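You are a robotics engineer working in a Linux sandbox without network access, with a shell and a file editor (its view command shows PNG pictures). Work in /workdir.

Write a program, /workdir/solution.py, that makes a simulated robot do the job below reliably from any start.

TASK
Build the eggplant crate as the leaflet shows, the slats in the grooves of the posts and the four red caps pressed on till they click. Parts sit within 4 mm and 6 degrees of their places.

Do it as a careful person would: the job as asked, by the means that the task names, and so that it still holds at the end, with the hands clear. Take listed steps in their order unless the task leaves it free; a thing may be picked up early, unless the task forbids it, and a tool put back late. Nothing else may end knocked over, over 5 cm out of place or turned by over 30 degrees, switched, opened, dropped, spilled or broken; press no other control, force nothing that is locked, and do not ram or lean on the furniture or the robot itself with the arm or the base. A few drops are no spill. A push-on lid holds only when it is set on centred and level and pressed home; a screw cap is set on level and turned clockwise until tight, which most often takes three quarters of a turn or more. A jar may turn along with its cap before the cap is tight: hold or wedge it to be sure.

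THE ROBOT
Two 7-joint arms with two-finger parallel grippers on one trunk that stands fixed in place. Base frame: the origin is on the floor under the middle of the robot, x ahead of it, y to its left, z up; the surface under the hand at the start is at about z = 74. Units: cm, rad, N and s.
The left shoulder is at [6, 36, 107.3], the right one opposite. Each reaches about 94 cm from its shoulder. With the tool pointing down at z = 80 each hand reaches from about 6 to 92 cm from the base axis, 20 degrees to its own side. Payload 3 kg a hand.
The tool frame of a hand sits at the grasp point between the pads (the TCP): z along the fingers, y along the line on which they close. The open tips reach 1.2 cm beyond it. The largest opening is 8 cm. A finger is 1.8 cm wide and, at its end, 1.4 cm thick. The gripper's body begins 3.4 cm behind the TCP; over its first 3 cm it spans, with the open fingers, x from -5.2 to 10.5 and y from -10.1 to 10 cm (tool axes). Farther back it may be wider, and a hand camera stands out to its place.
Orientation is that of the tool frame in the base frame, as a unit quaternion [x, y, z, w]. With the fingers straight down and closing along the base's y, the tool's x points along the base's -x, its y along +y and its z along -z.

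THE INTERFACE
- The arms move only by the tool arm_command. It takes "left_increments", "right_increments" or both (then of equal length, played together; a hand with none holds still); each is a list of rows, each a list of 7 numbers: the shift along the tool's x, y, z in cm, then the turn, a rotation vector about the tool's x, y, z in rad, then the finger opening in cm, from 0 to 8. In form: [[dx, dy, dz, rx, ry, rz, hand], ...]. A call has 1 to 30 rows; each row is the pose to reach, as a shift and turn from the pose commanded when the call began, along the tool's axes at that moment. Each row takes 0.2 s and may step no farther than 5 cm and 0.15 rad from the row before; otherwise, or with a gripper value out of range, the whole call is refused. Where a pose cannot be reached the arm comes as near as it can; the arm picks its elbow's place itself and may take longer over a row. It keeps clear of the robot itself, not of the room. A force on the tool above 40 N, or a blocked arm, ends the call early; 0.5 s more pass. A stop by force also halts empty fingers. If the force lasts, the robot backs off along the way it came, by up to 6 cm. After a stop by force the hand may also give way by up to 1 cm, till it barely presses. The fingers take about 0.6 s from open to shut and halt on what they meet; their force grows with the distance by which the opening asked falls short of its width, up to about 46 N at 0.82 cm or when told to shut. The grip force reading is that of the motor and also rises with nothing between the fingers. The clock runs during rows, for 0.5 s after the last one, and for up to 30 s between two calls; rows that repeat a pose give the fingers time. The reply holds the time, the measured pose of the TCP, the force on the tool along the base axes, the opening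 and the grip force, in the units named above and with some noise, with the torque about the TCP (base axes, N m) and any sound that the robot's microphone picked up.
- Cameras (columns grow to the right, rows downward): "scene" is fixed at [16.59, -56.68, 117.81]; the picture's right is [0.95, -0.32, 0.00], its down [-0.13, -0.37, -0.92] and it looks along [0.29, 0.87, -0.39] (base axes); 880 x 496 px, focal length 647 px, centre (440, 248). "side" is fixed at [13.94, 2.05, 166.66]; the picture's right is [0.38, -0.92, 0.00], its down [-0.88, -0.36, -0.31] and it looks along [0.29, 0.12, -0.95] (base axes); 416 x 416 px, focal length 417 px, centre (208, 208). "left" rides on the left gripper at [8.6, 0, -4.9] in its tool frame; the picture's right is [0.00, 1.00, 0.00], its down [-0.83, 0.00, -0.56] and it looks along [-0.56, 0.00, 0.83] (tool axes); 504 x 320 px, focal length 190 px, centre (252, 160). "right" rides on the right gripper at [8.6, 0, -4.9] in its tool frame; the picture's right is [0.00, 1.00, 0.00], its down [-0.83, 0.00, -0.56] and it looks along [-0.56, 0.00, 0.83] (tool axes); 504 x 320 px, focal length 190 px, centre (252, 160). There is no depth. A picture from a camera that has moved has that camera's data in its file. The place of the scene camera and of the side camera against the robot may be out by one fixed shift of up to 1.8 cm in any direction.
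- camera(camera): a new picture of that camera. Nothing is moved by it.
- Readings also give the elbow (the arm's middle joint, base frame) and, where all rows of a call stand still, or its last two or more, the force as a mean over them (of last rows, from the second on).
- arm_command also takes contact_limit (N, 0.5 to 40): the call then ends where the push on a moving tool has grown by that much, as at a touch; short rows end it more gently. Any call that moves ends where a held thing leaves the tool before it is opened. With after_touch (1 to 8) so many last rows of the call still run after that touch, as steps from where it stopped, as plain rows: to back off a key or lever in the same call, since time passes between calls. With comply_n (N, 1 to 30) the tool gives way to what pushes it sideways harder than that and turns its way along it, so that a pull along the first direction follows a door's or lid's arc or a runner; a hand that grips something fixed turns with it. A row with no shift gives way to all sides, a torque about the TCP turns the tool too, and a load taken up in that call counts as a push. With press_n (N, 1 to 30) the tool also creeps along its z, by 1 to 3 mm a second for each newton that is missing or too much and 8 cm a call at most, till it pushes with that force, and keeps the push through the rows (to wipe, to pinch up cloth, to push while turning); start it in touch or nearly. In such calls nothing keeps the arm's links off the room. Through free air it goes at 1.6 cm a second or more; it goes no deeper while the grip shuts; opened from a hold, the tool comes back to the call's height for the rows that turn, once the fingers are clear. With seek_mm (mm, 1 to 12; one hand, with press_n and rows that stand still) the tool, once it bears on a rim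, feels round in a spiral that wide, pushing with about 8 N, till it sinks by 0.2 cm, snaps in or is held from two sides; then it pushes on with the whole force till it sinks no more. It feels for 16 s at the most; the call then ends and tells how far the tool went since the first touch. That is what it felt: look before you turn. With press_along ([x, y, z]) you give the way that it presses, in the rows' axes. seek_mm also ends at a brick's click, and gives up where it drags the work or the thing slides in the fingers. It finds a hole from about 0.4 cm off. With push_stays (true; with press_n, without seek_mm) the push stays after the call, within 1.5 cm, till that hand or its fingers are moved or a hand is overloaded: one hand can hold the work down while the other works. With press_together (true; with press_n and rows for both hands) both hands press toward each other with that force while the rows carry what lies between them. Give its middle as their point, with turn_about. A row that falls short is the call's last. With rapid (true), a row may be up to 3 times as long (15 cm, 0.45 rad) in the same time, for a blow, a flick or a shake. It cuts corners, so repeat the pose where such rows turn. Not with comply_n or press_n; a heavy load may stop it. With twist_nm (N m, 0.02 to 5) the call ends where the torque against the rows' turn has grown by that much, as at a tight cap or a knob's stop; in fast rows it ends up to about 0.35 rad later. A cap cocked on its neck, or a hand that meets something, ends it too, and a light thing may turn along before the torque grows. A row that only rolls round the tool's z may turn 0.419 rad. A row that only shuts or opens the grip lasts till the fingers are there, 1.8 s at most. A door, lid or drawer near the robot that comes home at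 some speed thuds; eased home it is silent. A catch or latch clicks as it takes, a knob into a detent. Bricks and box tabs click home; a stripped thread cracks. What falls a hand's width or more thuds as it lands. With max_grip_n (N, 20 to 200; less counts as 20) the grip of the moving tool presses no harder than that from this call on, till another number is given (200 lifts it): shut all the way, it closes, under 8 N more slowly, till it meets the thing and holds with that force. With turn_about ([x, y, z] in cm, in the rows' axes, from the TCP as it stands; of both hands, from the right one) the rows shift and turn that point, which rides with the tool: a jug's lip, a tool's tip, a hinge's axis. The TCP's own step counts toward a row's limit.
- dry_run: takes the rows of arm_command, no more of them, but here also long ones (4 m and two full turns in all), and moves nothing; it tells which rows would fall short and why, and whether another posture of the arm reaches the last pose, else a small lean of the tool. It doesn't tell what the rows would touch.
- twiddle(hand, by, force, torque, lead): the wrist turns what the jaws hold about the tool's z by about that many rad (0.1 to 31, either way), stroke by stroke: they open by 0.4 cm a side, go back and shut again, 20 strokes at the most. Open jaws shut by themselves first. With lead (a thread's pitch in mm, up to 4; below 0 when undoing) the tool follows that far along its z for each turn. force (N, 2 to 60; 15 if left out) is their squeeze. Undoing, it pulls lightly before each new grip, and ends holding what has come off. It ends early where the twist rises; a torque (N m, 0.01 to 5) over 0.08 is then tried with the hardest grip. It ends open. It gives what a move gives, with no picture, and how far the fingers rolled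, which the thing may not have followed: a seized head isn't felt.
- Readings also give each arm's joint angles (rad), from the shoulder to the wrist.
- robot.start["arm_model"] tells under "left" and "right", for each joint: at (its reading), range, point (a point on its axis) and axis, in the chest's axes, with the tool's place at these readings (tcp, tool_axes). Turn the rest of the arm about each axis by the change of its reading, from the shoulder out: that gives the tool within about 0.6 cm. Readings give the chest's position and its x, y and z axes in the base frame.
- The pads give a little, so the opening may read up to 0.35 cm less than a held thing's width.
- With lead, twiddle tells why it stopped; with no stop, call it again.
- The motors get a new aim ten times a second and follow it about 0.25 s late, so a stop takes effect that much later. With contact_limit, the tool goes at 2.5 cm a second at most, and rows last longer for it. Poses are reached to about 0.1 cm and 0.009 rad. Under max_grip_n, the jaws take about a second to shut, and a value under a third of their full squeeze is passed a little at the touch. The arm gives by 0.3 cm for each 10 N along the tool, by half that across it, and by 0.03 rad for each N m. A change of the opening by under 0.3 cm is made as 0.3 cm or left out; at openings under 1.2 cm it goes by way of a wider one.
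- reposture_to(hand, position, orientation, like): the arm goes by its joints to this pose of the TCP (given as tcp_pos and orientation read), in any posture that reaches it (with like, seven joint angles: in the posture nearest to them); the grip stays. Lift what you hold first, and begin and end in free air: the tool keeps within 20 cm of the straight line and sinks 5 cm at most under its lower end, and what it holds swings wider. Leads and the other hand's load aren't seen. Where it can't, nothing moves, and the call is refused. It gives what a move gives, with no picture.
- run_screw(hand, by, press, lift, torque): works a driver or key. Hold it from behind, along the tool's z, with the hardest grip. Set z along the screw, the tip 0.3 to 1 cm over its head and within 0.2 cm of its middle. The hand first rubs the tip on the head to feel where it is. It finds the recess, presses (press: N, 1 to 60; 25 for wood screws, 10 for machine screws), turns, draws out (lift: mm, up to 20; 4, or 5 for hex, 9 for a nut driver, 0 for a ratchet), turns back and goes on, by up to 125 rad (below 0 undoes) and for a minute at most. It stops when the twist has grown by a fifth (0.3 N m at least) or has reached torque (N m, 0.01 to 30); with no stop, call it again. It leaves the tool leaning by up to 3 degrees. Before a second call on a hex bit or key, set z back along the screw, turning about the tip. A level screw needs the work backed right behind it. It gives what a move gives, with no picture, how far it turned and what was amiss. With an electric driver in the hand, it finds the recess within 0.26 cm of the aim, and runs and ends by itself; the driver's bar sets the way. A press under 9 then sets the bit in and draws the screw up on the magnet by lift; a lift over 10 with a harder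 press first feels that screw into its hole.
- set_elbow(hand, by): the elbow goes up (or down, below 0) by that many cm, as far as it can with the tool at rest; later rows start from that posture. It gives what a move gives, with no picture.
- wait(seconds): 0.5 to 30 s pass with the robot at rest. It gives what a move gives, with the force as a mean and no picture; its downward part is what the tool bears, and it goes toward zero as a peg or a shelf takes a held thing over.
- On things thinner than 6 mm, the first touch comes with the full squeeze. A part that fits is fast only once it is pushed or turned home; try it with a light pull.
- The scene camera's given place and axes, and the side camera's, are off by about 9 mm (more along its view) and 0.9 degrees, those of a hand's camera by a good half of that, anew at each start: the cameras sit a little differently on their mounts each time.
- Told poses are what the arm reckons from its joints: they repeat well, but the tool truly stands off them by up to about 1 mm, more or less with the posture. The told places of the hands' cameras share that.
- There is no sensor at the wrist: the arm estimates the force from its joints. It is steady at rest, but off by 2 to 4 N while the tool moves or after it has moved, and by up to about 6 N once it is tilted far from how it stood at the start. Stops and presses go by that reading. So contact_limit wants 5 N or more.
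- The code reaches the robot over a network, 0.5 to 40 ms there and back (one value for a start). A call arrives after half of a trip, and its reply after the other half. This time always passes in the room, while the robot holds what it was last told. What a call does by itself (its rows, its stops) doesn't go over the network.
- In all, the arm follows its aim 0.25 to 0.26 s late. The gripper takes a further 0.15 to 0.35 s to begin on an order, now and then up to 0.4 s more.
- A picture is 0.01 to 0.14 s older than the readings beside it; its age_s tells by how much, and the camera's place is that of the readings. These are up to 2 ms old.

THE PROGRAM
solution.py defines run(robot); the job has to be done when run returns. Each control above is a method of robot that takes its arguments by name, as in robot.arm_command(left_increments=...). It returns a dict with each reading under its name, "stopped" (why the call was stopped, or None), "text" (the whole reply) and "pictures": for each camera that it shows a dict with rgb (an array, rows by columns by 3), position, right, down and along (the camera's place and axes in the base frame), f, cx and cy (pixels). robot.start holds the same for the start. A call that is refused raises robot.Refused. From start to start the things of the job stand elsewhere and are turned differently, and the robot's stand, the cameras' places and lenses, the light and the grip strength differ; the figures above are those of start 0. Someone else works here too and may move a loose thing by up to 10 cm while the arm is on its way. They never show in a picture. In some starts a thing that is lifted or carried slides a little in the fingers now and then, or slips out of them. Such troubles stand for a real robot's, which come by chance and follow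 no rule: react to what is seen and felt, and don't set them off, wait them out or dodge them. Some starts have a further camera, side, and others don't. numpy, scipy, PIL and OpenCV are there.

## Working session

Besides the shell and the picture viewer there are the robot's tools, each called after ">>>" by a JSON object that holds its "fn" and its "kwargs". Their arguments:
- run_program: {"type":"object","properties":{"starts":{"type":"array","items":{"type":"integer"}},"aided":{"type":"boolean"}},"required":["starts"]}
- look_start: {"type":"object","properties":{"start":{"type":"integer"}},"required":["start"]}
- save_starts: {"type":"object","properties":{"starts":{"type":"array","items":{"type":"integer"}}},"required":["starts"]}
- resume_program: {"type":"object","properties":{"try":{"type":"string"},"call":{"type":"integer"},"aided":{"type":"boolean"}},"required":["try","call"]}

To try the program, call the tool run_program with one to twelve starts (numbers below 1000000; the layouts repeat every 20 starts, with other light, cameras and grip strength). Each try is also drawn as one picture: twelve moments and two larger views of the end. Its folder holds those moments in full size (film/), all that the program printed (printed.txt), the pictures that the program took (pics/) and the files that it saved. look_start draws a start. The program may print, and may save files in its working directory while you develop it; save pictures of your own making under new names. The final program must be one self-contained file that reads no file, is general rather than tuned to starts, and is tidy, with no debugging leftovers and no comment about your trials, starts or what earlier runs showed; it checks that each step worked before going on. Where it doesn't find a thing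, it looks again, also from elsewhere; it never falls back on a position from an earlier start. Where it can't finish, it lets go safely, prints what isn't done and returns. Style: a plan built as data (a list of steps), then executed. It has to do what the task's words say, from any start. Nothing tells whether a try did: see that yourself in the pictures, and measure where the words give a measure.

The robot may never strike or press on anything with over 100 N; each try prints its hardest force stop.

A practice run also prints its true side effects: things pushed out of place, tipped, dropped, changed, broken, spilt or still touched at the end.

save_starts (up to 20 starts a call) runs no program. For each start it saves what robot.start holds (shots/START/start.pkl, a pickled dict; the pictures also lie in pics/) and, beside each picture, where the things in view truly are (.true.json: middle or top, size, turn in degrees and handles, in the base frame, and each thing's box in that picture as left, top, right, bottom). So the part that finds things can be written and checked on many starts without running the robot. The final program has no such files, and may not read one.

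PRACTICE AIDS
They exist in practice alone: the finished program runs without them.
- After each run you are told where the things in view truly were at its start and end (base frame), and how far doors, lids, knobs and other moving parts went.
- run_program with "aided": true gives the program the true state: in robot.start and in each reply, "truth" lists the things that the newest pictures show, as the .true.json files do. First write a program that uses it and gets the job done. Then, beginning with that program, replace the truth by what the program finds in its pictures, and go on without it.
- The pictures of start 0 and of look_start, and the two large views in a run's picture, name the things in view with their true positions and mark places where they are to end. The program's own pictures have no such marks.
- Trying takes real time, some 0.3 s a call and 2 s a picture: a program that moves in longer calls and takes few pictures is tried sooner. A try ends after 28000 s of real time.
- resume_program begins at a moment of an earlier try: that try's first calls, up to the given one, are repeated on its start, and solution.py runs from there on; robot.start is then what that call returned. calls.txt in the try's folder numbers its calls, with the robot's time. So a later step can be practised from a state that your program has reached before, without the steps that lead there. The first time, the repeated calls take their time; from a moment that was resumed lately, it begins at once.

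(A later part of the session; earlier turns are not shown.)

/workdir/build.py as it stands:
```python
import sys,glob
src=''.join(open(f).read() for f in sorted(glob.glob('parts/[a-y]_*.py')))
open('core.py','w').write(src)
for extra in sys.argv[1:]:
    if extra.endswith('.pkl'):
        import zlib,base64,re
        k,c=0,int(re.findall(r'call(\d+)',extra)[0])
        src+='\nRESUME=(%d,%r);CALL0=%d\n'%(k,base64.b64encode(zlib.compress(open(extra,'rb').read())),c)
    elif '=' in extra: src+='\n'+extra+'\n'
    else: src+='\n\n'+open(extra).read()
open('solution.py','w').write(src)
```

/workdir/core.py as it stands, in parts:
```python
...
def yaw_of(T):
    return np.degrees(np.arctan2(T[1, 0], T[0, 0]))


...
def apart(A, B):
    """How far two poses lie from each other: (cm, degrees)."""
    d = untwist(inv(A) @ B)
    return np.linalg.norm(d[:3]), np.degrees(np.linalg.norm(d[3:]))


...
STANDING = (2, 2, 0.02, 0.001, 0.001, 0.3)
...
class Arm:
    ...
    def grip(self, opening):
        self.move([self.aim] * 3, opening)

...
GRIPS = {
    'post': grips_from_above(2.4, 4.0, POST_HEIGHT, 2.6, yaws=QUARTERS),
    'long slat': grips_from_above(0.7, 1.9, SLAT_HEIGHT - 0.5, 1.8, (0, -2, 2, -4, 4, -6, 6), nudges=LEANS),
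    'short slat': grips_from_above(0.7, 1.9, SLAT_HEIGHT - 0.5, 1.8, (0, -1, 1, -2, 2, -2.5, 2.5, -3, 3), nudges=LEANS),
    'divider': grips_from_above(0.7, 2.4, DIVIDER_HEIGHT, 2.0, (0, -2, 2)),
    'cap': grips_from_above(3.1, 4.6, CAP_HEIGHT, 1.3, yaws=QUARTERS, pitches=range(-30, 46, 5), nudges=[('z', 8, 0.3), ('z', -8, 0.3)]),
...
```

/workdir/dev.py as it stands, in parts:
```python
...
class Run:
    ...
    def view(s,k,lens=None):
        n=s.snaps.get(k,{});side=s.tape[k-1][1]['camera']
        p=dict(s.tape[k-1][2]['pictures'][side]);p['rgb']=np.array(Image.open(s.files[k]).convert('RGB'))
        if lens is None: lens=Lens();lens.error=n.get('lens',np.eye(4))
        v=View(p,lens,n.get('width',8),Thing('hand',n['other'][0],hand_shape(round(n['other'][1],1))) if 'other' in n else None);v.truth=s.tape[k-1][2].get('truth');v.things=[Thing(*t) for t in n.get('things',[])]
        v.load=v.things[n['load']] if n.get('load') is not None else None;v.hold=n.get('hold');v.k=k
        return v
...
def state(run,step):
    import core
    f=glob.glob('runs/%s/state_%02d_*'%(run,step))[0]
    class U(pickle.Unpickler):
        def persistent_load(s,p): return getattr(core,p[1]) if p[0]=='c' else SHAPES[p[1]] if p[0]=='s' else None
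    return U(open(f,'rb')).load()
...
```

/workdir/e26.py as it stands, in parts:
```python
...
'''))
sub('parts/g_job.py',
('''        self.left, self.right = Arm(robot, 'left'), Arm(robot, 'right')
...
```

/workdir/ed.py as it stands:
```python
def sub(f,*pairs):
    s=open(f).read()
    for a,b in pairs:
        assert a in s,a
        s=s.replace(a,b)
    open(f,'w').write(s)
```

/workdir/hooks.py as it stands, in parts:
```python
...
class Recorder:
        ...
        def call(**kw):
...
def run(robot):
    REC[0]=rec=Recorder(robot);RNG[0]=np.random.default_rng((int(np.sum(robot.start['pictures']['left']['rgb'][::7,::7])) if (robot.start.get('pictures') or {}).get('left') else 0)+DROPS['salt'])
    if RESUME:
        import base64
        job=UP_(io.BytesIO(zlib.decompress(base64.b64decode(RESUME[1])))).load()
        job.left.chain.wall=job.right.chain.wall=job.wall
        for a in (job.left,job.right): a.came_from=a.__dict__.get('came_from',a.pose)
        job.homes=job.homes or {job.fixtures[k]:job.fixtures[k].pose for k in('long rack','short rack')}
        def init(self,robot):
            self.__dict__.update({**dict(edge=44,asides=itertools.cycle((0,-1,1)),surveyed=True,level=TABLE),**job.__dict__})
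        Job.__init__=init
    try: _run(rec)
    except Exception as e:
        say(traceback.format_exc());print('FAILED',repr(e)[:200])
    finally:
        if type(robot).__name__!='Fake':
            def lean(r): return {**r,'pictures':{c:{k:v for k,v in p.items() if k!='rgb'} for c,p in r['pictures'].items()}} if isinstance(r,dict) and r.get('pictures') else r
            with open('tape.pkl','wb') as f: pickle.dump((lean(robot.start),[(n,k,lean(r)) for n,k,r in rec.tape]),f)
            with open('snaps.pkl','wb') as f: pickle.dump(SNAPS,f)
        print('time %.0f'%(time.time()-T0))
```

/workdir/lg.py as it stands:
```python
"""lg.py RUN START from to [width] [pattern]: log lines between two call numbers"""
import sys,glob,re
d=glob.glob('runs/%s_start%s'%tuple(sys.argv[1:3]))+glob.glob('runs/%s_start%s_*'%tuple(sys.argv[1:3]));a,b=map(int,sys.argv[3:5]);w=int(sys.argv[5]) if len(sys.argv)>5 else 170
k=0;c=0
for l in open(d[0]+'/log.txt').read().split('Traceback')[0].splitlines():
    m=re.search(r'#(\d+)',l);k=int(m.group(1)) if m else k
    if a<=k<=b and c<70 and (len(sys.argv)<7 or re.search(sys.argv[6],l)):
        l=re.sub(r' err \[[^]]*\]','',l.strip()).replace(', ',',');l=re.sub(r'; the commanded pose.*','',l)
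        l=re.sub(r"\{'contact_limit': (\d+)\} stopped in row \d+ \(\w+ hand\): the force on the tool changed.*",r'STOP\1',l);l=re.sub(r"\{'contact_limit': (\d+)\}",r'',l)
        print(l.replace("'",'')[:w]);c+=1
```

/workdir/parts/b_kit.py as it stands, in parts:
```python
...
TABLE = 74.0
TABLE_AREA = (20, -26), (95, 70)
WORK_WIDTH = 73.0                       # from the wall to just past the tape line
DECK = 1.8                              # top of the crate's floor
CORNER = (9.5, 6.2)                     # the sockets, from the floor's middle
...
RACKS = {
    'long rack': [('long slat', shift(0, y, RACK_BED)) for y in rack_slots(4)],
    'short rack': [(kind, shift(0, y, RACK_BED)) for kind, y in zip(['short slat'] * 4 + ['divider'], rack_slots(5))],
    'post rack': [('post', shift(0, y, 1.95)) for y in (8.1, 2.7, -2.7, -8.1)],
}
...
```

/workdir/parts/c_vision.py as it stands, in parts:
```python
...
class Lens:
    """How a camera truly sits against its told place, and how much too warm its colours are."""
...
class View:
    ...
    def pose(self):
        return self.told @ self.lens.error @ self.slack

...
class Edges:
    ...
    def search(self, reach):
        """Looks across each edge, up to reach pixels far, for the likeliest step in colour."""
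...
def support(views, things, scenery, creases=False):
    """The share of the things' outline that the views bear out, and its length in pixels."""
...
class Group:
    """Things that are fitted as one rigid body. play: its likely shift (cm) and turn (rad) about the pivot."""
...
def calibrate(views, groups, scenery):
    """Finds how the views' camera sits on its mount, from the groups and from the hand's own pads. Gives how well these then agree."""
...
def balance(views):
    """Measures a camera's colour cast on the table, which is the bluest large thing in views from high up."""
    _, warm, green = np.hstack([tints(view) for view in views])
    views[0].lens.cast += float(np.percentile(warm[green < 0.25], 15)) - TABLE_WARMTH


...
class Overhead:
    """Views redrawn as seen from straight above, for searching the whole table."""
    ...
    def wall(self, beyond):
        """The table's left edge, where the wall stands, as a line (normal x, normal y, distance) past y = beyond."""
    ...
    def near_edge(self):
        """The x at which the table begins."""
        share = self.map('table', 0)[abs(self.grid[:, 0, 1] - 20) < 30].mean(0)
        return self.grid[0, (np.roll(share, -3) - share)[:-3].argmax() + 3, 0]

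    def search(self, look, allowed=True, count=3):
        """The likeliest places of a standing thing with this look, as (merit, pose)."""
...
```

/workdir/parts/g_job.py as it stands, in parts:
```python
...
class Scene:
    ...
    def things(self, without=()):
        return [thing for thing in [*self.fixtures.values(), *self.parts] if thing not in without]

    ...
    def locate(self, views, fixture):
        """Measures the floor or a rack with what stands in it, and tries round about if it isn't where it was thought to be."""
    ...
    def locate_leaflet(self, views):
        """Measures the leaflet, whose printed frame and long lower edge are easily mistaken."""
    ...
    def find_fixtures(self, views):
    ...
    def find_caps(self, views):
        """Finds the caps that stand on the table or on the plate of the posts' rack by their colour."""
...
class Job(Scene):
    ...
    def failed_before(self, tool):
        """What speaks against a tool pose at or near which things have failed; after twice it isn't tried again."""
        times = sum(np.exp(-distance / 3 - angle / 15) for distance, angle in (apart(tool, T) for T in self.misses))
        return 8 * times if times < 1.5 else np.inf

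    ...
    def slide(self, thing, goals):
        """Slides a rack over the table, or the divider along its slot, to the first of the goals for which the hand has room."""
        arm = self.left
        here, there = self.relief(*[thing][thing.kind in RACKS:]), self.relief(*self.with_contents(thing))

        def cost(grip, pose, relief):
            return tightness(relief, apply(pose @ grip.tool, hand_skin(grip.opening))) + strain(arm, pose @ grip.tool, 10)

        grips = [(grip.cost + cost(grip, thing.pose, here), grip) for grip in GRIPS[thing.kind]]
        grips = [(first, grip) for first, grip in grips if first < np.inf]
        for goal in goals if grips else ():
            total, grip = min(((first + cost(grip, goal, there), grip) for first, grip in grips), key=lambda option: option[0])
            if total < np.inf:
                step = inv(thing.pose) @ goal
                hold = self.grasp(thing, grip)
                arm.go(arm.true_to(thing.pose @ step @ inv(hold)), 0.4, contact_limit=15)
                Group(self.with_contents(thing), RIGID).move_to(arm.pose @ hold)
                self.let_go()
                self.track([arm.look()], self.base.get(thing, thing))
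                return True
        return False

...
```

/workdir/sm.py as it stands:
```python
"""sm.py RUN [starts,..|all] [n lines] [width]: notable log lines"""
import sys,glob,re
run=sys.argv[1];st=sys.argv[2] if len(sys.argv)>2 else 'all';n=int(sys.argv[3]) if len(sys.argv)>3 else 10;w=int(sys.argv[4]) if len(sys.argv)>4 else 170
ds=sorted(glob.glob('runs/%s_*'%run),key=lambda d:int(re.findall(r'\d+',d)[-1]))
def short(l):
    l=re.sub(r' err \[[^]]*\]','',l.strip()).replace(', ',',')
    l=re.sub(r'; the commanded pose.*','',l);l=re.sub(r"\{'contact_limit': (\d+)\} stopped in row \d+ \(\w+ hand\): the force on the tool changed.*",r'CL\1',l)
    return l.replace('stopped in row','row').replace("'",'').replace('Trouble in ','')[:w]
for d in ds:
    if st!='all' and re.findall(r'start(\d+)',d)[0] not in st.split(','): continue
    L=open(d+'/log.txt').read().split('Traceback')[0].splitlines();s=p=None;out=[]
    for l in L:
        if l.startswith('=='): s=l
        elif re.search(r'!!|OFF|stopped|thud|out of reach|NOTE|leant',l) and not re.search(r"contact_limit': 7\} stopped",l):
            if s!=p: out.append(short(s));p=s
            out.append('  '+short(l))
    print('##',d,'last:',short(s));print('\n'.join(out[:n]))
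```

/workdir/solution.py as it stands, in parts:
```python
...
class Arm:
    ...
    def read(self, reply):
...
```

```bash
cd /workdir && python - <<'E'
from ed import sub
sub('parts/b_kit.py',("TABLE_AREA = (20, -26), (95, 70)\n","TABLE_AREA = (20, -26), (95, 70)\nTABLE_WARMTH = -0.26                    # the log of its red over its blue\n"))
sub('dev.py',("lens=Lens();lens.error=n.get('lens',np.eye(4))","lens=Lens();lens.error=n.get('lens',np.eye(4))"))
E
python build.py >/dev/null; cat > t76.py <<'E'
"""whole survey offline: t76.py part [cast]"""
from dev import *
import sys,re
Lens.cast=0.0
cast=float(sys.argv[2]) if len(sys.argv)>2 else 0
dirs=sorted((d[5:] for d in glob.glob('runs/02[02678]_start*') if glob.glob(d+'/state_00_*') and glob.glob(d+'/state_01_*') and os.path.exists(d+'/tape.pkl')),key=lambda d:int(re.search(r'start(\d+)',d).group(1))%20)
for d in dirs[int(sys.argv[1])::2]:
    r=Run(d);old=state(d,1);j=state(d,1);end=int(re.search(r'call(\d+)',glob.glob('runs/'+d+'/state_01_*')[0]).group(1))
    ks=[k for k in r.calls if r.tape[k-1][1]['camera']=='left' and k<=end];lens=j.left.lens=Lens()
    views=[r.view(k,lens) for k in ks];t=time.time()
    for v in views: v.soft=np.minimum(v.soft*np.exp(np.float32([cast/2,0,-cast/2])),255)
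    j.parts,j.base,j.fixtures=[],{},{}
    try:
        balance(views[:2]);j.find_fixtures(views[:2]);first=j.fixtures['leaflet'].pose
        c=calibrate(views,[Group([j.fixtures['floor']],STANDING)],j.things())
        for kind in RACKS: j.locate(views,j.fixtures[kind])
        j.locate_leaflet(views);o=Overhead(views);j.wall[:],j.edge=o.wall(j.fixtures['long rack'].pose[1,3]+5),o.near_edge();j.find_caps(views)
    except Trouble as e: print(d,e);continue
    f=lambda T:'(%.1f %.1f %.1f)'%(*T[:2,3],yaw_of(T));lf=j.fixtures['leaflet']
    off=max(np.linalg.norm(j.fixtures[k].pose[:2,3]-old.fixtures[k].pose[:2,3]) for k in ('floor',*RACKS));caps=[p for p in j.parts if p.kind=='cap']
    print('%2d'%(int(re.search(r'start(\d+)',d).group(1))%20),d[:13],'cast %.2f'%lens.cast,'first off %.1f'%apart(first,lf.pose)[0],f(lf.pose),'%.2f'%support(views,[lf],j.things())[0],'off %.2f'%off,'wall %.1f %.3f edge %.1f'%(j.wall[2]-j.wall[0]*50,j.wall[0],j.edge),'caps',len(caps),'%.0fs'%(time.time()-t),flush=True)
E
(python t76.py 0 > l0.txt 2>&1 &); timeout 570 python t76.py 1 > l1.txt 2>&1; sleep 8; cat l0.txt l1.txt | sort -n | cut -c1-140
```

```text
 0 020_start0 cast -0.08 first off 0.9 (68.2 14.1 -0.2) 0.95 off 0.00 wall 53.2 -0.000 edge 24.8 caps 4 29s
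 0 026_start80 cast 0.02 first off 0.4 (68.2 14.0 -0.3) 0.95 off 0.00 wall 53.2 -0.000 edge 24.8 caps 4 30s
 0 027_start100 cast -0.06 first off 0.9 (68.2 14.0 -0.3) 0.92 off 0.01 wall 53.2 -0.000 edge 24.8 caps 4 29s
 1 020_start41 cast 0.05 first off 0.2 (66.6 25.3 15.6) 0.93 off 0.00 wall 53.0 -0.000 edge 24.8 caps 4 30s
 1 022_start61 cast 0.09 first off 0.9 (66.6 25.4 15.5) 0.90 off 0.00 wall 53.1 -0.010 edge 24.8 caps 4 33s
 1 027_start101 cast 0.04 first off 0.9 (66.6 25.4 15.4) 0.90 off 0.00 wall 53.1 -0.000 edge 24.8 caps 4 28s
 2 020_start2 cast 0.01 first off 0.7 (70.3 21.7 9.6) 0.97 off 0.00 wall 58.3 -0.000 edge 30.0 caps 4 29s
 2 026_start82 cast 0.00 first off 0.8 (70.1 21.6 9.5) 0.93 off 0.00 wall 58.3 -0.000 edge 29.8 caps 4 28s
 2 027_start102 cast 0.09 first off 0.4 (70.2 21.6 9.6) 0.90 off 0.00 wall 58.2 -0.000 edge 30.0 caps 4 31s
 3 020_start3 cast 0.00 first off 0.5 (69.6 7.3 4.3) 0.98 off 0.00 wall 58.0 -0.000 edge 30.0 caps 4 25s
 3 026_start83 cast 0.00 first off 0.2 (69.4 7.4 4.1) 0.94 off 0.00 wall 58.3 -0.000 edge 29.8 caps 4 28s
 3 027_start103 cast -0.00 first off 1.1 (69.5 7.3 4.2) 0.96 off 0.00 wall 58.1 -0.000 edge 30.0 caps 4 51s
 3 028_start123 cast -0.01 first off 0.2 (69.6 7.3 4.2) 0.99 off 0.00 wall 58.1 -0.000 edge 30.0 caps 4 27s
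 4 020_start4 cast 0.06 first off 0.5 (68.0 8.5 -0.8) 0.86 off 0.00 wall 53.3 -0.000 edge 24.8 caps 4 28s
 4 026_start84 cast 0.01 first off 0.8 (68.1 8.2 -0.8) 0.86 off 0.00 wall 53.1 -0.000 edge 24.8 caps 4 27s
 4 027_start104 cast -0.05 first off 1.2 (68.2 8.3 -0.7) 0.86 off 0.00 wall 53.1 -0.000 edge 25.0 caps 4 28s
 5 020_start45 cast 0.04 first off 0.2 (66.1 22.9 5.4) 0.89 off 0.00 wall 58.1 -0.000 edge 29.8 caps 4 30s
 5 022_start65 cast -0.01 first off 0.9 (66.3 22.9 5.4) 0.96 off 0.00 wall 58.2 -0.000 edge 30.0 caps 4 30s
 5 026_start85 cast -0.04 first off 1.3 (66.3 23.0 5.5) 0.88 off 0.00 wall 58.2 -0.000 edge 30.0 caps 4 56s
 5 027_start105 cast -0.03 first off 0.3 (66.2 22.9 5.5) 0.93 off 0.00 wall 58.2 -0.000 edge 29.8 caps 4 29s
 5 028_start125 cast 0.11 first off 0.8 (66.2 23.0 5.5) 0.89 off 0.00 wall 58.1 -0.010 edge 29.8 caps 4 31s
 6 020_start46 cast -0.05 first off 0.9 (67.8 14.9 -11.4) 0.91 off 0.00 wall 53.1 -0.000 edge 24.8 caps 4 26s
 6 022_start66 cast -0.06 first off 0.3 (68.0 14.9 -11.6) 0.94 off 0.00 wall 53.1 -0.000 edge 24.8 caps 4 29s
 6 026_start86 cast 0.10 first off 1.1 (68.0 15.0 -11.5) 0.96 off 0.00 wall 53.1 -0.000 edge 25.0 caps 4 49s
 6 027_start106 cast -0.02 first off 0.8 (68.0 15.0 -11.5) 0.98 off 0.00 wall 53.2 -0.000 edge 24.8 caps 4 26s
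 7 022_start67 cast -0.10 first off 1.6 (67.9 11.8 -7.1) 0.83 off 0.00 wall 52.9 -0.000 edge 24.8 caps 4 29s
 7 026_start87 cast -0.02 first off 0.4 (67.9 12.0 -7.0) 0.90 off 0.00 wall 53.1 -0.000 edge 25.0 caps 4 28s
 7 027_start107 cast 0.03 first off 0.3 (67.8 11.8 -7.1) 0.91 off 0.00 wall 53.2 -0.000 edge 24.8 caps 4 27s
 7 028_start127 cast -0.02 first off 1.5 (67.9 11.9 -7.1) 0.86 off 0.00 wall 53.2 -0.000 edge 25.0 caps 4 28s
 8 022_start68 cast 0.18 first off 0.8 (88.6 7.5 12.2) 0.96 off 0.00 wall 53.2 -0.000 edge 44.8 caps 4 27s
 8 027_start108 cast 0.05 first off 1.8 (88.7 7.5 12.2) 0.97 off 0.00 wall 53.2 -0.000 edge 44.8 caps 4 28s
 9 022_start69 cast -0.15 first off 1.6 (82.5 31.0 6.5) 0.85 off 0.00 wall 63.2 -0.000 edge 40.0 caps 4 26s
 9 027_start109 cast 0.04 first off 1.3 (82.3 30.9 6.5) 0.94 off 0.00 wall 63.1 -0.000 edge 39.8 caps 4 27s
10 022_start70 cast 0.04 first off 0.7 (62.8 24.6 9.2) 0.90 off 0.00 wall 53.2 -0.000 edge 24.8 caps 4 26s
10 027_start110 cast -0.04 first off 0.7 (62.7 24.6 9.4) 0.88 off 0.00 wall 53.2 -0.000 edge 24.8 caps 4 26s
11 026_start91 cast 0.03 first off 0.4 (82.6 22.6 -8.1) 0.94 off 0.00 wall 58.1 -0.000 edge 45.0 caps 4 29s
```

```bash
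cd /workdir && pkill -f t76.py; cat > t77.py <<'E'
from dev import *
import sys,re
Lens.cast=0.0
dirs=sorted((d[5:] for d in glob.glob('runs/02[02678]_start*') if glob.glob(d+'/state_00_*') and glob.glob(d+'/state_01_*') and os.path.exists(d+'/tape.pkl')),key=lambda d:int(re.search(r'start(\d+)',d).group(1))%20)
rng=np.random.default_rng(int(sys.argv[1]));n=0
for d in dirs[int(sys.argv[1])::2]:
  r=Run(d);old=state(d,1)
  for cast in (0,rng.choice([-0.2,0.2])):
    j=state(d,1);ks=[k for k in r.calls if r.tape[k-1][1]['camera']=='left'][:2];lens=j.left.lens=Lens()
    views=[r.view(k,lens) for k in ks];t=time.time();gain=rng.uniform(0.8,1.15) if cast else 1
    for v in views: v.soft=np.minimum(v.soft*np.exp(np.float32([cast/2,0,-cast/2]))*np.float32(gain),255)
    j.parts,j.base,j.fixtures=[],{},{};balance(views);j.find_fixtures(views);n+=1
    off={k:round(np.linalg.norm(j.fixtures[k].pose[:2,3]-old.fixtures[k].pose[:2,3]),1) for k in j.fixtures};w=j.wall[2]-j.wall[0]*50-old.wall[2]+old.wall[0]*50
    if max(off.values())>1.9 or abs(w)>1: print(d[:13],cast,'%.2f'%gain,off,'wall %.1f'%w,flush=True)
print(n,'done')
E
(timeout 560 python t77.py 0 > l0.txt 2>&1 &); timeout 560 python t77.py 1 > l1.txt 2>&1; sleep 8; cat l0.txt l1.txt | sed 's/np.float64//g' | cut -c1-170
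```

```text
020_start0 0 1.00 {'floor': (0.6), 'long rack': (0.4), 'short rack': (1.4), 'post rack': (0.4), 'leaflet': (2.2)} wall 0.2
020_start0 0.2 0.81 {'floor': (0.6), 'long rack': (0.4), 'short rack': (1.4), 'post rack': (0.4), 'leaflet': (2.2)} wall 0.3
026_start82 0 1.00 {'floor': (0.3), 'long rack': (1.1), 'short rack': (0.4), 'post rack': (0.4), 'leaflet': (0.8)} wall -1.1
026_start82 -0.2 1.12 {'floor': (0.3), 'long rack': (1.1), 'short rack': (0.4), 'post rack': (0.4), 'leaflet': (0.8)} wall -1.1
026_start85 0 1.00 {'floor': (0.7), 'long rack': (1.4), 'short rack': (0.4), 'post rack': (0.8), 'leaflet': (0.7)} wall -1.6
026_start85 0.2 1.06 {'floor': (0.7), 'long rack': (1.4), 'short rack': (0.4), 'post rack': (0.8), 'leaflet': (0.7)} wall -1.6
020_start45 0 1.00 {'floor': (0.7), 'long rack': (1.2), 'short rack': (0.4), 'post rack': (0.7), 'leaflet': (0.2)} wall 1.6
020_start45 0.2 1.10 {'floor': (0.7), 'long rack': (1.2), 'short rack': (0.4), 'post rack': (0.7), 'leaflet': (0.2)} wall 1.5
026_start91 0 1.00 {'floor': (0.5), 'long rack': (1.1), 'short rack': (0.8), 'post rack': (0.9), 'leaflet': (1.2)} wall -1.3
026_start91 0.2 1.04 {'floor': (0.5), 'long rack': (1.1), 'short rack': (0.8), 'post rack': (0.9), 'leaflet': (1.2)} wall -1.3
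020_start18 0 1.00 {'floor': (0.6), 'long rack': (0.9), 'short rack': (0.1), 'post rack': (0.3), 'leaflet': (0.5)} wall 1.4
020_start18 0.2 0.92 {'floor': (0.6), 'long rack': (0.9), 'short rack': (0.1), 'post rack': (0.3), 'leaflet': (0.5)} wall 1.4
60 done
027_start101 0 1.00 {'floor': (0.9), 'long rack': (1.3), 'short rack': (0.6), 'post rack': (0.7), 'leaflet': (0.4)} wall -1.1
027_start101 0.2 0.91 {'floor': (0.9), 'long rack': (1.3), 'short rack': (0.6), 'post rack': (0.6), 'leaflet': (0.4)} wall -1.1
026_start83 0 1.00 {'floor': (0.4), 'long rack': (1.4), 'short rack': (0.0), 'post rack': (0.7), 'leaflet': (0.2)} wall -1.5
026_start83 -0.2 0.94 {'floor': (0.4), 'long rack': (1.4), 'short rack': (0.0), 'post rack': (0.7), 'leaflet': (0.2)} wall -1.4
028_start125 0 1.00 {'floor': (0.3), 'long rack': (1.3), 'short rack': (0.4), 'post rack': (0.3), 'leaflet': (0.8)} wall -1.2
028_start125 -0.2 0.91 {'floor': (0.3), 'long rack': (1.3), 'short rack': (0.4), 'post rack': (0.3), 'leaflet': (0.8)} wall -1.2
026_start86 0 1.00 {'floor': (1.1), 'long rack': (1.6), 'short rack': (0.5), 'post rack': (0.9), 'leaflet': (0.6)} wall -1.7
026_start86 -0.2 0.94 {'floor': (1.1), 'long rack': (1.6), 'short rack': (0.5), 'post rack': (0.9), 'leaflet': (0.6)} wall -1.7
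026_start87 0 1.00 {'floor': (0.1), 'long rack': (1.0), 'short rack': (0.8), 'post rack': (0.7), 'leaflet': (0.4)} wall -1.2
026_start87 -0.2 1.06 {'floor': (0.1), 'long rack': (1.0), 'short rack': (0.8), 'post rack': (0.7), 'leaflet': (0.4)} wall -1.2
027_start109 0 1.00 {'floor': (0.8), 'long rack': (1.8), 'short rack': (0.3), 'post rack': (0.4), 'leaflet': (1.3)} wall -1.7
027_start109 -0.2 1.14 {'floor': (0.8), 'long rack': (1.8), 'short rack': (0.3), 'post rack': (0.4), 'leaflet': (1.4)} wall -1.7
028_start130 0 1.00 {'floor': (1.0), 'long rack': (0.6), 'short rack': (1.9), 'post rack': (1.0), 'leaflet': (14.1)} wall -0.1
028_start130 0.2 0.99 {'floor': (1.0), 'long rack': (0.6), 'short rack': (1.9), 'post rack': (1.0), 'leaflet': (14.1)} wall -0.1
020_start12 0 1.00 {'floor': (0.7), 'long rack': (1.0), 'short rack': (0.5), 'post rack': (0.7), 'leaflet': (1.0)} wall 1.0
020_start13 0 1.00 {'floor': (0.7), 'long rack': (0.7), 'short rack': (0.4), 'post rack': (0.6), 'leaflet': (0.6)} wall 1.2
020_start13 -0.2 1.01 {'floor': (0.7), 'long rack': (0.7), 'short rack': (0.4), 'post rack': (0.6), 'leaflet': (0.6)} wall 1.2
022_start74 0 1.00 {'floor': (0.8), 'long rack': (0.8), 'short rack': (0.5), 'post rack': (0.9), 'leaflet': (0.3)} wall 1.2
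022_start74 0.2 1.12 {'floor': (0.8), 'long rack': (0.8), 'short rack': (0.5), 'post rack': (0.9), 'leaflet': (0.3)} wall 1.2
020_start15 0 1.00 {'floor': (0.5), 'long rack': (0.7), 'short rack': (0.2), 'post rack': (0.5), 'leaflet': (0.3)} wall 1.3
020_start15 -0.2 0.99 {'floor': (0.5), 'long rack': (0.7), 'short rack': (0.2), 'post rack': (0.5), 'leaflet': (0.3)} wall 1.3
60 done
```

```bash
cd /workdir && python - <<'E'
from ed import sub
sub('parts/g_job.py',("        grips = [(grip.cost + cost(grip, thing.pose, here), grip) for grip in GRIPS[thing.kind]]\n","        grips = [(grip.cost + cost(grip, thing.pose, here) + self.failed_before(thing.pose @ grip.tool), grip) for grip in GRIPS[thing.kind]]\n"))
E
python sm.py 028 125 40 200 2>&1 | head -44; python sm.py 028 127 20 200 2>&1 | head -24
```

```text
## runs/028_start125 last: == clear_hands #681 t 1447
== fit_part (cap,-1,-1) #501 t 1128
  NOTE   choose 2.4 (cap,-1,-1) w3.1   cap (31.52 14.11 74.29|13.4 -10.2 -1.6) at [31,14,76,13,-6,19] put [47,29,86,2,-1,30] open 4.4 3.5s
  #515 l (46.52 29.20 86.67|1.5 26.4 0.4) w 3.06 F [4.26,-3.24,5.74] ey 33 CL9
== fit_part (cap,1,1) #567 t 1281
  !! fit_part the left hand has no free way
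== take_stock #571 t 1289
  NOTE stock: missing [] astray []
== fit_part (cap,1,1) #590 t 1309
  !! fit_part the left hand has no free way
== take_stock #593 t 1316
  NOTE stock: missing [] astray []
== fit_part (cap,1,1) #612 t 1337
  NOTE   choose 11.9 table w3.1 rough shallow cap (38.08 48.64 74.00|16.1 -0.0 0.0) at [38,49,76,-74,29,8] put [36,-9,76,-60,26,15] open 4.4 1.1s
  #616 l (38.23 48.71 76.09|-74.6 30.1 -0.1) w 4.39 F [-0.6,-0.1,0.7] ey 39 CL8
== take_stock #635 t 1377
  NOTE stock: missing [] astray []
## runs/028_start127 last: == clear_hands #513 t 1363
== fit_part (cap,-1,-1) #347 t 977
  !! fit_part the hand has no room to set the cap in
== recover #373 t 1035
  #383 l (31.02 -8.31 76.12|-90.3 51.8 -0.2) w 3.04 F [0.5,1.5,3.6] ey 12 CL9
== take_stock #385 t 1064
  NOTE stock: missing [] astray []
== take_stock #408 t 1093
  NOTE stock: missing [] astray []
== fit_part (cap,-1,-1) #427 t 1117
  #442 l (62.11 24.93 87.16|-1.1 13.1 0.1) w 3.04 F [1.1,2.3,1.5] ey 35 CL9
== fit_part (cap,1,1) #483 t 1298
  NOTE   choose 12.2 (cap,1,1) w3.1   cap (32.53 48.01 74.00|5.5 -0.0 0.0) at [33,48,76,-84,50,5] put [43,13,87,87,-50,2] open 4.4 1.1s
```

```bash
cd /workdir && python lg.py 028 125 567 594 170 "choose|#[0-9]+ l|swing|Trouble" | head -24; python lg.py 028 127 347 374 190 "choose|#[0-9]+ l|swing|Trouble|best cap|truth" | head -34
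```

```text
choose 9.1 (cap,1,1) w3.1   cap (38.08 48.64 74.00|16.1 -0.0 0.0) at [38,49,76,-156,18,-41] put [60,11,86,-89,45,1] open 4.9 0.1s
#570 l (52.98 17.99 103.96|-45.1 10.0 -0.1) w 4.95 F [1.09,-1.26,-0.72] ey 33
#571 swing left 1 [0.4,-0.0,-0.1] -> [0.4,-0.0,-0.1] ey 33
!! Trouble in fit_part the left hand has no free way
#572 l (52.97 17.99 104.05|-45.1 10.0 -0.1) w 4.95 F [0.21,-0.35,-1.21] ey 33
#574 l (49.93 18.03 93.43|0.2 10.0 -0.2) w 8.0 F [1.94,-2.05,-1.29] ey 32
#577 l (53.01 18.01 93.71|64.8 20.0 -0.3) w 8.0 F [3.05,-1.83,-2.2] ey 33
#580 l (50.74 21.90 93.12|-59.8 4.9 -0.0) w 8.0 F [2.6,-1.05,-3.05] ey 33
#583 l (54.54 20.62 93.45|-119.9 10.1 0.2) w 8.0 F [2.15,0.9,-0.64] ey 32
#586 l (44.00 17.99 110.03|0.3 19.9 0.2) w 8.0 F [2.18,-1.38,-0.46] ey 35
#589 l (60.01 18.07 110.06|0.0 15.1 0.0) w 8.0 F [2.83,-1.6,-1.29] ey 32
choose 16.1 (cap,1,1) w3.1   cap (38.08 48.64 74.00|16.1 -0.0 0.0) at [38,49,76,-156,18,-41] put [60,11,86,-89,45,1] open 4.9 0.1s
#592 l (53.02 17.99 104.06|-44.8 10.1 -0.1) w 4.9 F [2.35,-0.76,-0.01] ey 33
#593 swing left 1 [0.3,-0.0,0.1] -> [0.3,-0.0,0.1] ey 33
!! Trouble in fit_part the left hand has no free way
#594 l (53.02 17.99 104.06|-44.8 10.1 -0.1) w 4.9 F [2.37,-0.89,0.46] ey 33
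fit #347 long rack 1 v1 (43.95 37.02 73.96|-1.1 0.1 -0.2) d [0.08 0.01 -0.01|0.0 -0.0 -0.0] sup 0.87 1060
choose 1.4 (cap,-1,-1) w3.1   cap (32.65 -6.83 74.00|42.4 -0.0 0.0) at [33,-7,76,-48,7,7] put [62,25,86,-92,10,0] open 4.6 1.0s
#349 l (32.71 -6.89 80.51|-47.4 9.9 -0.1) w 4.64 F [2.74,1.46,2.21] ey 21
best cap (32.65 -6.82 74.00|41.8 -0.0 0.0) d [0.00 0.01 -0.00|0.0 -0.0 -0.5] 0.93
#351 l (32.60 -6.80 75.61|-48.3 10.3 0.0) w 4.64 F [1.85,1.1,2.4] ey 19 
#352 l (32.60 -6.80 75.61|-48.3 10.3 0.0) w 3.04 F [1.91,1.13,2.48] ey 19
#353 l (32.59 -6.77 78.08|-48.3 10.3 0.0) w 3.04 F [1.03,-0.74,2.07] ey 20
#356 l (62.04 24.98 89.34|-91.4 10.4 0.0) w 3.04 F [-0.04,1.69,1.29] ey 32
best cap (62.10 24.89 87.75|-1.5 -0.2 0.2) d [0.00 0.03 0.04|0.2 -0.0 0.0] 0.64
best cap (62.11 25.23 87.96|-1.5 -0.2 45.6) d [0.00 0.38 0.25|45.5 0.0 -0.0] 0.78
best cap (62.11 25.20 87.95|-1.5 -0.2 45.6) d [0.00 0.31 0.20|45.4 0.0 -0.0] 0.76
#363 l (62.01 24.99 90.36|-91.4 10.4 0.0) w 3.04 F [1.95,1.18,1.4] ey 32
#364 swing left 1 [0.2,0.3,0.0] -> [0.5,0.3,-0.3] ey 29
#366 l (62.07 25.80 88.87|-92.3 -35.4 0.6) w 3.04 F [0.95,0.12,2.09] ey 35
#369 swing right 2 [-0.6,-0.6,0.3] -> [-0.2,-0.6,-0.0] ey -33
best cap (62.06 24.93 87.70|-2.1 -0.5 -0.2) d [0.00 -0.04 0.01|-0.0 0.0 0.0] 0.58
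best cap (62.05 25.46 87.78|-2.1 -0.5 1.2) d [-0.02 0.49 0.08|1.4 0.0 0.0] 0.71
best cap (62.04 25.42 87.78|-2.1 -0.5 1.3) d [-0.03 0.49 0.08|1.5 0.1 0.0] 0.72
!! Trouble in fit_part the hand has no room to set the cap in
#374 l (62.07 25.82 91.89|-92.5 -35.4 0.6) w 3.04 F [3.11,1.02,1.84] ey 35
```

```bash
cd /workdir && rm -rf parts_028 && cp -r parts parts_028 && sed -i "s/^        job.left.chain.wall=job.right.chain.wall=job.wall$/&;Lens.cast=0.0/" hooks.py && python build.py hooks.py "DROPS.update(p={'post':0.12,'short slat':0.15,'long slat':0.15,'divider':0.3,'cap':0.12},most=2,salt=7)" && python -c "import ast;ast.parse(open('solution.py').read())"
```

```text
(no output)
```

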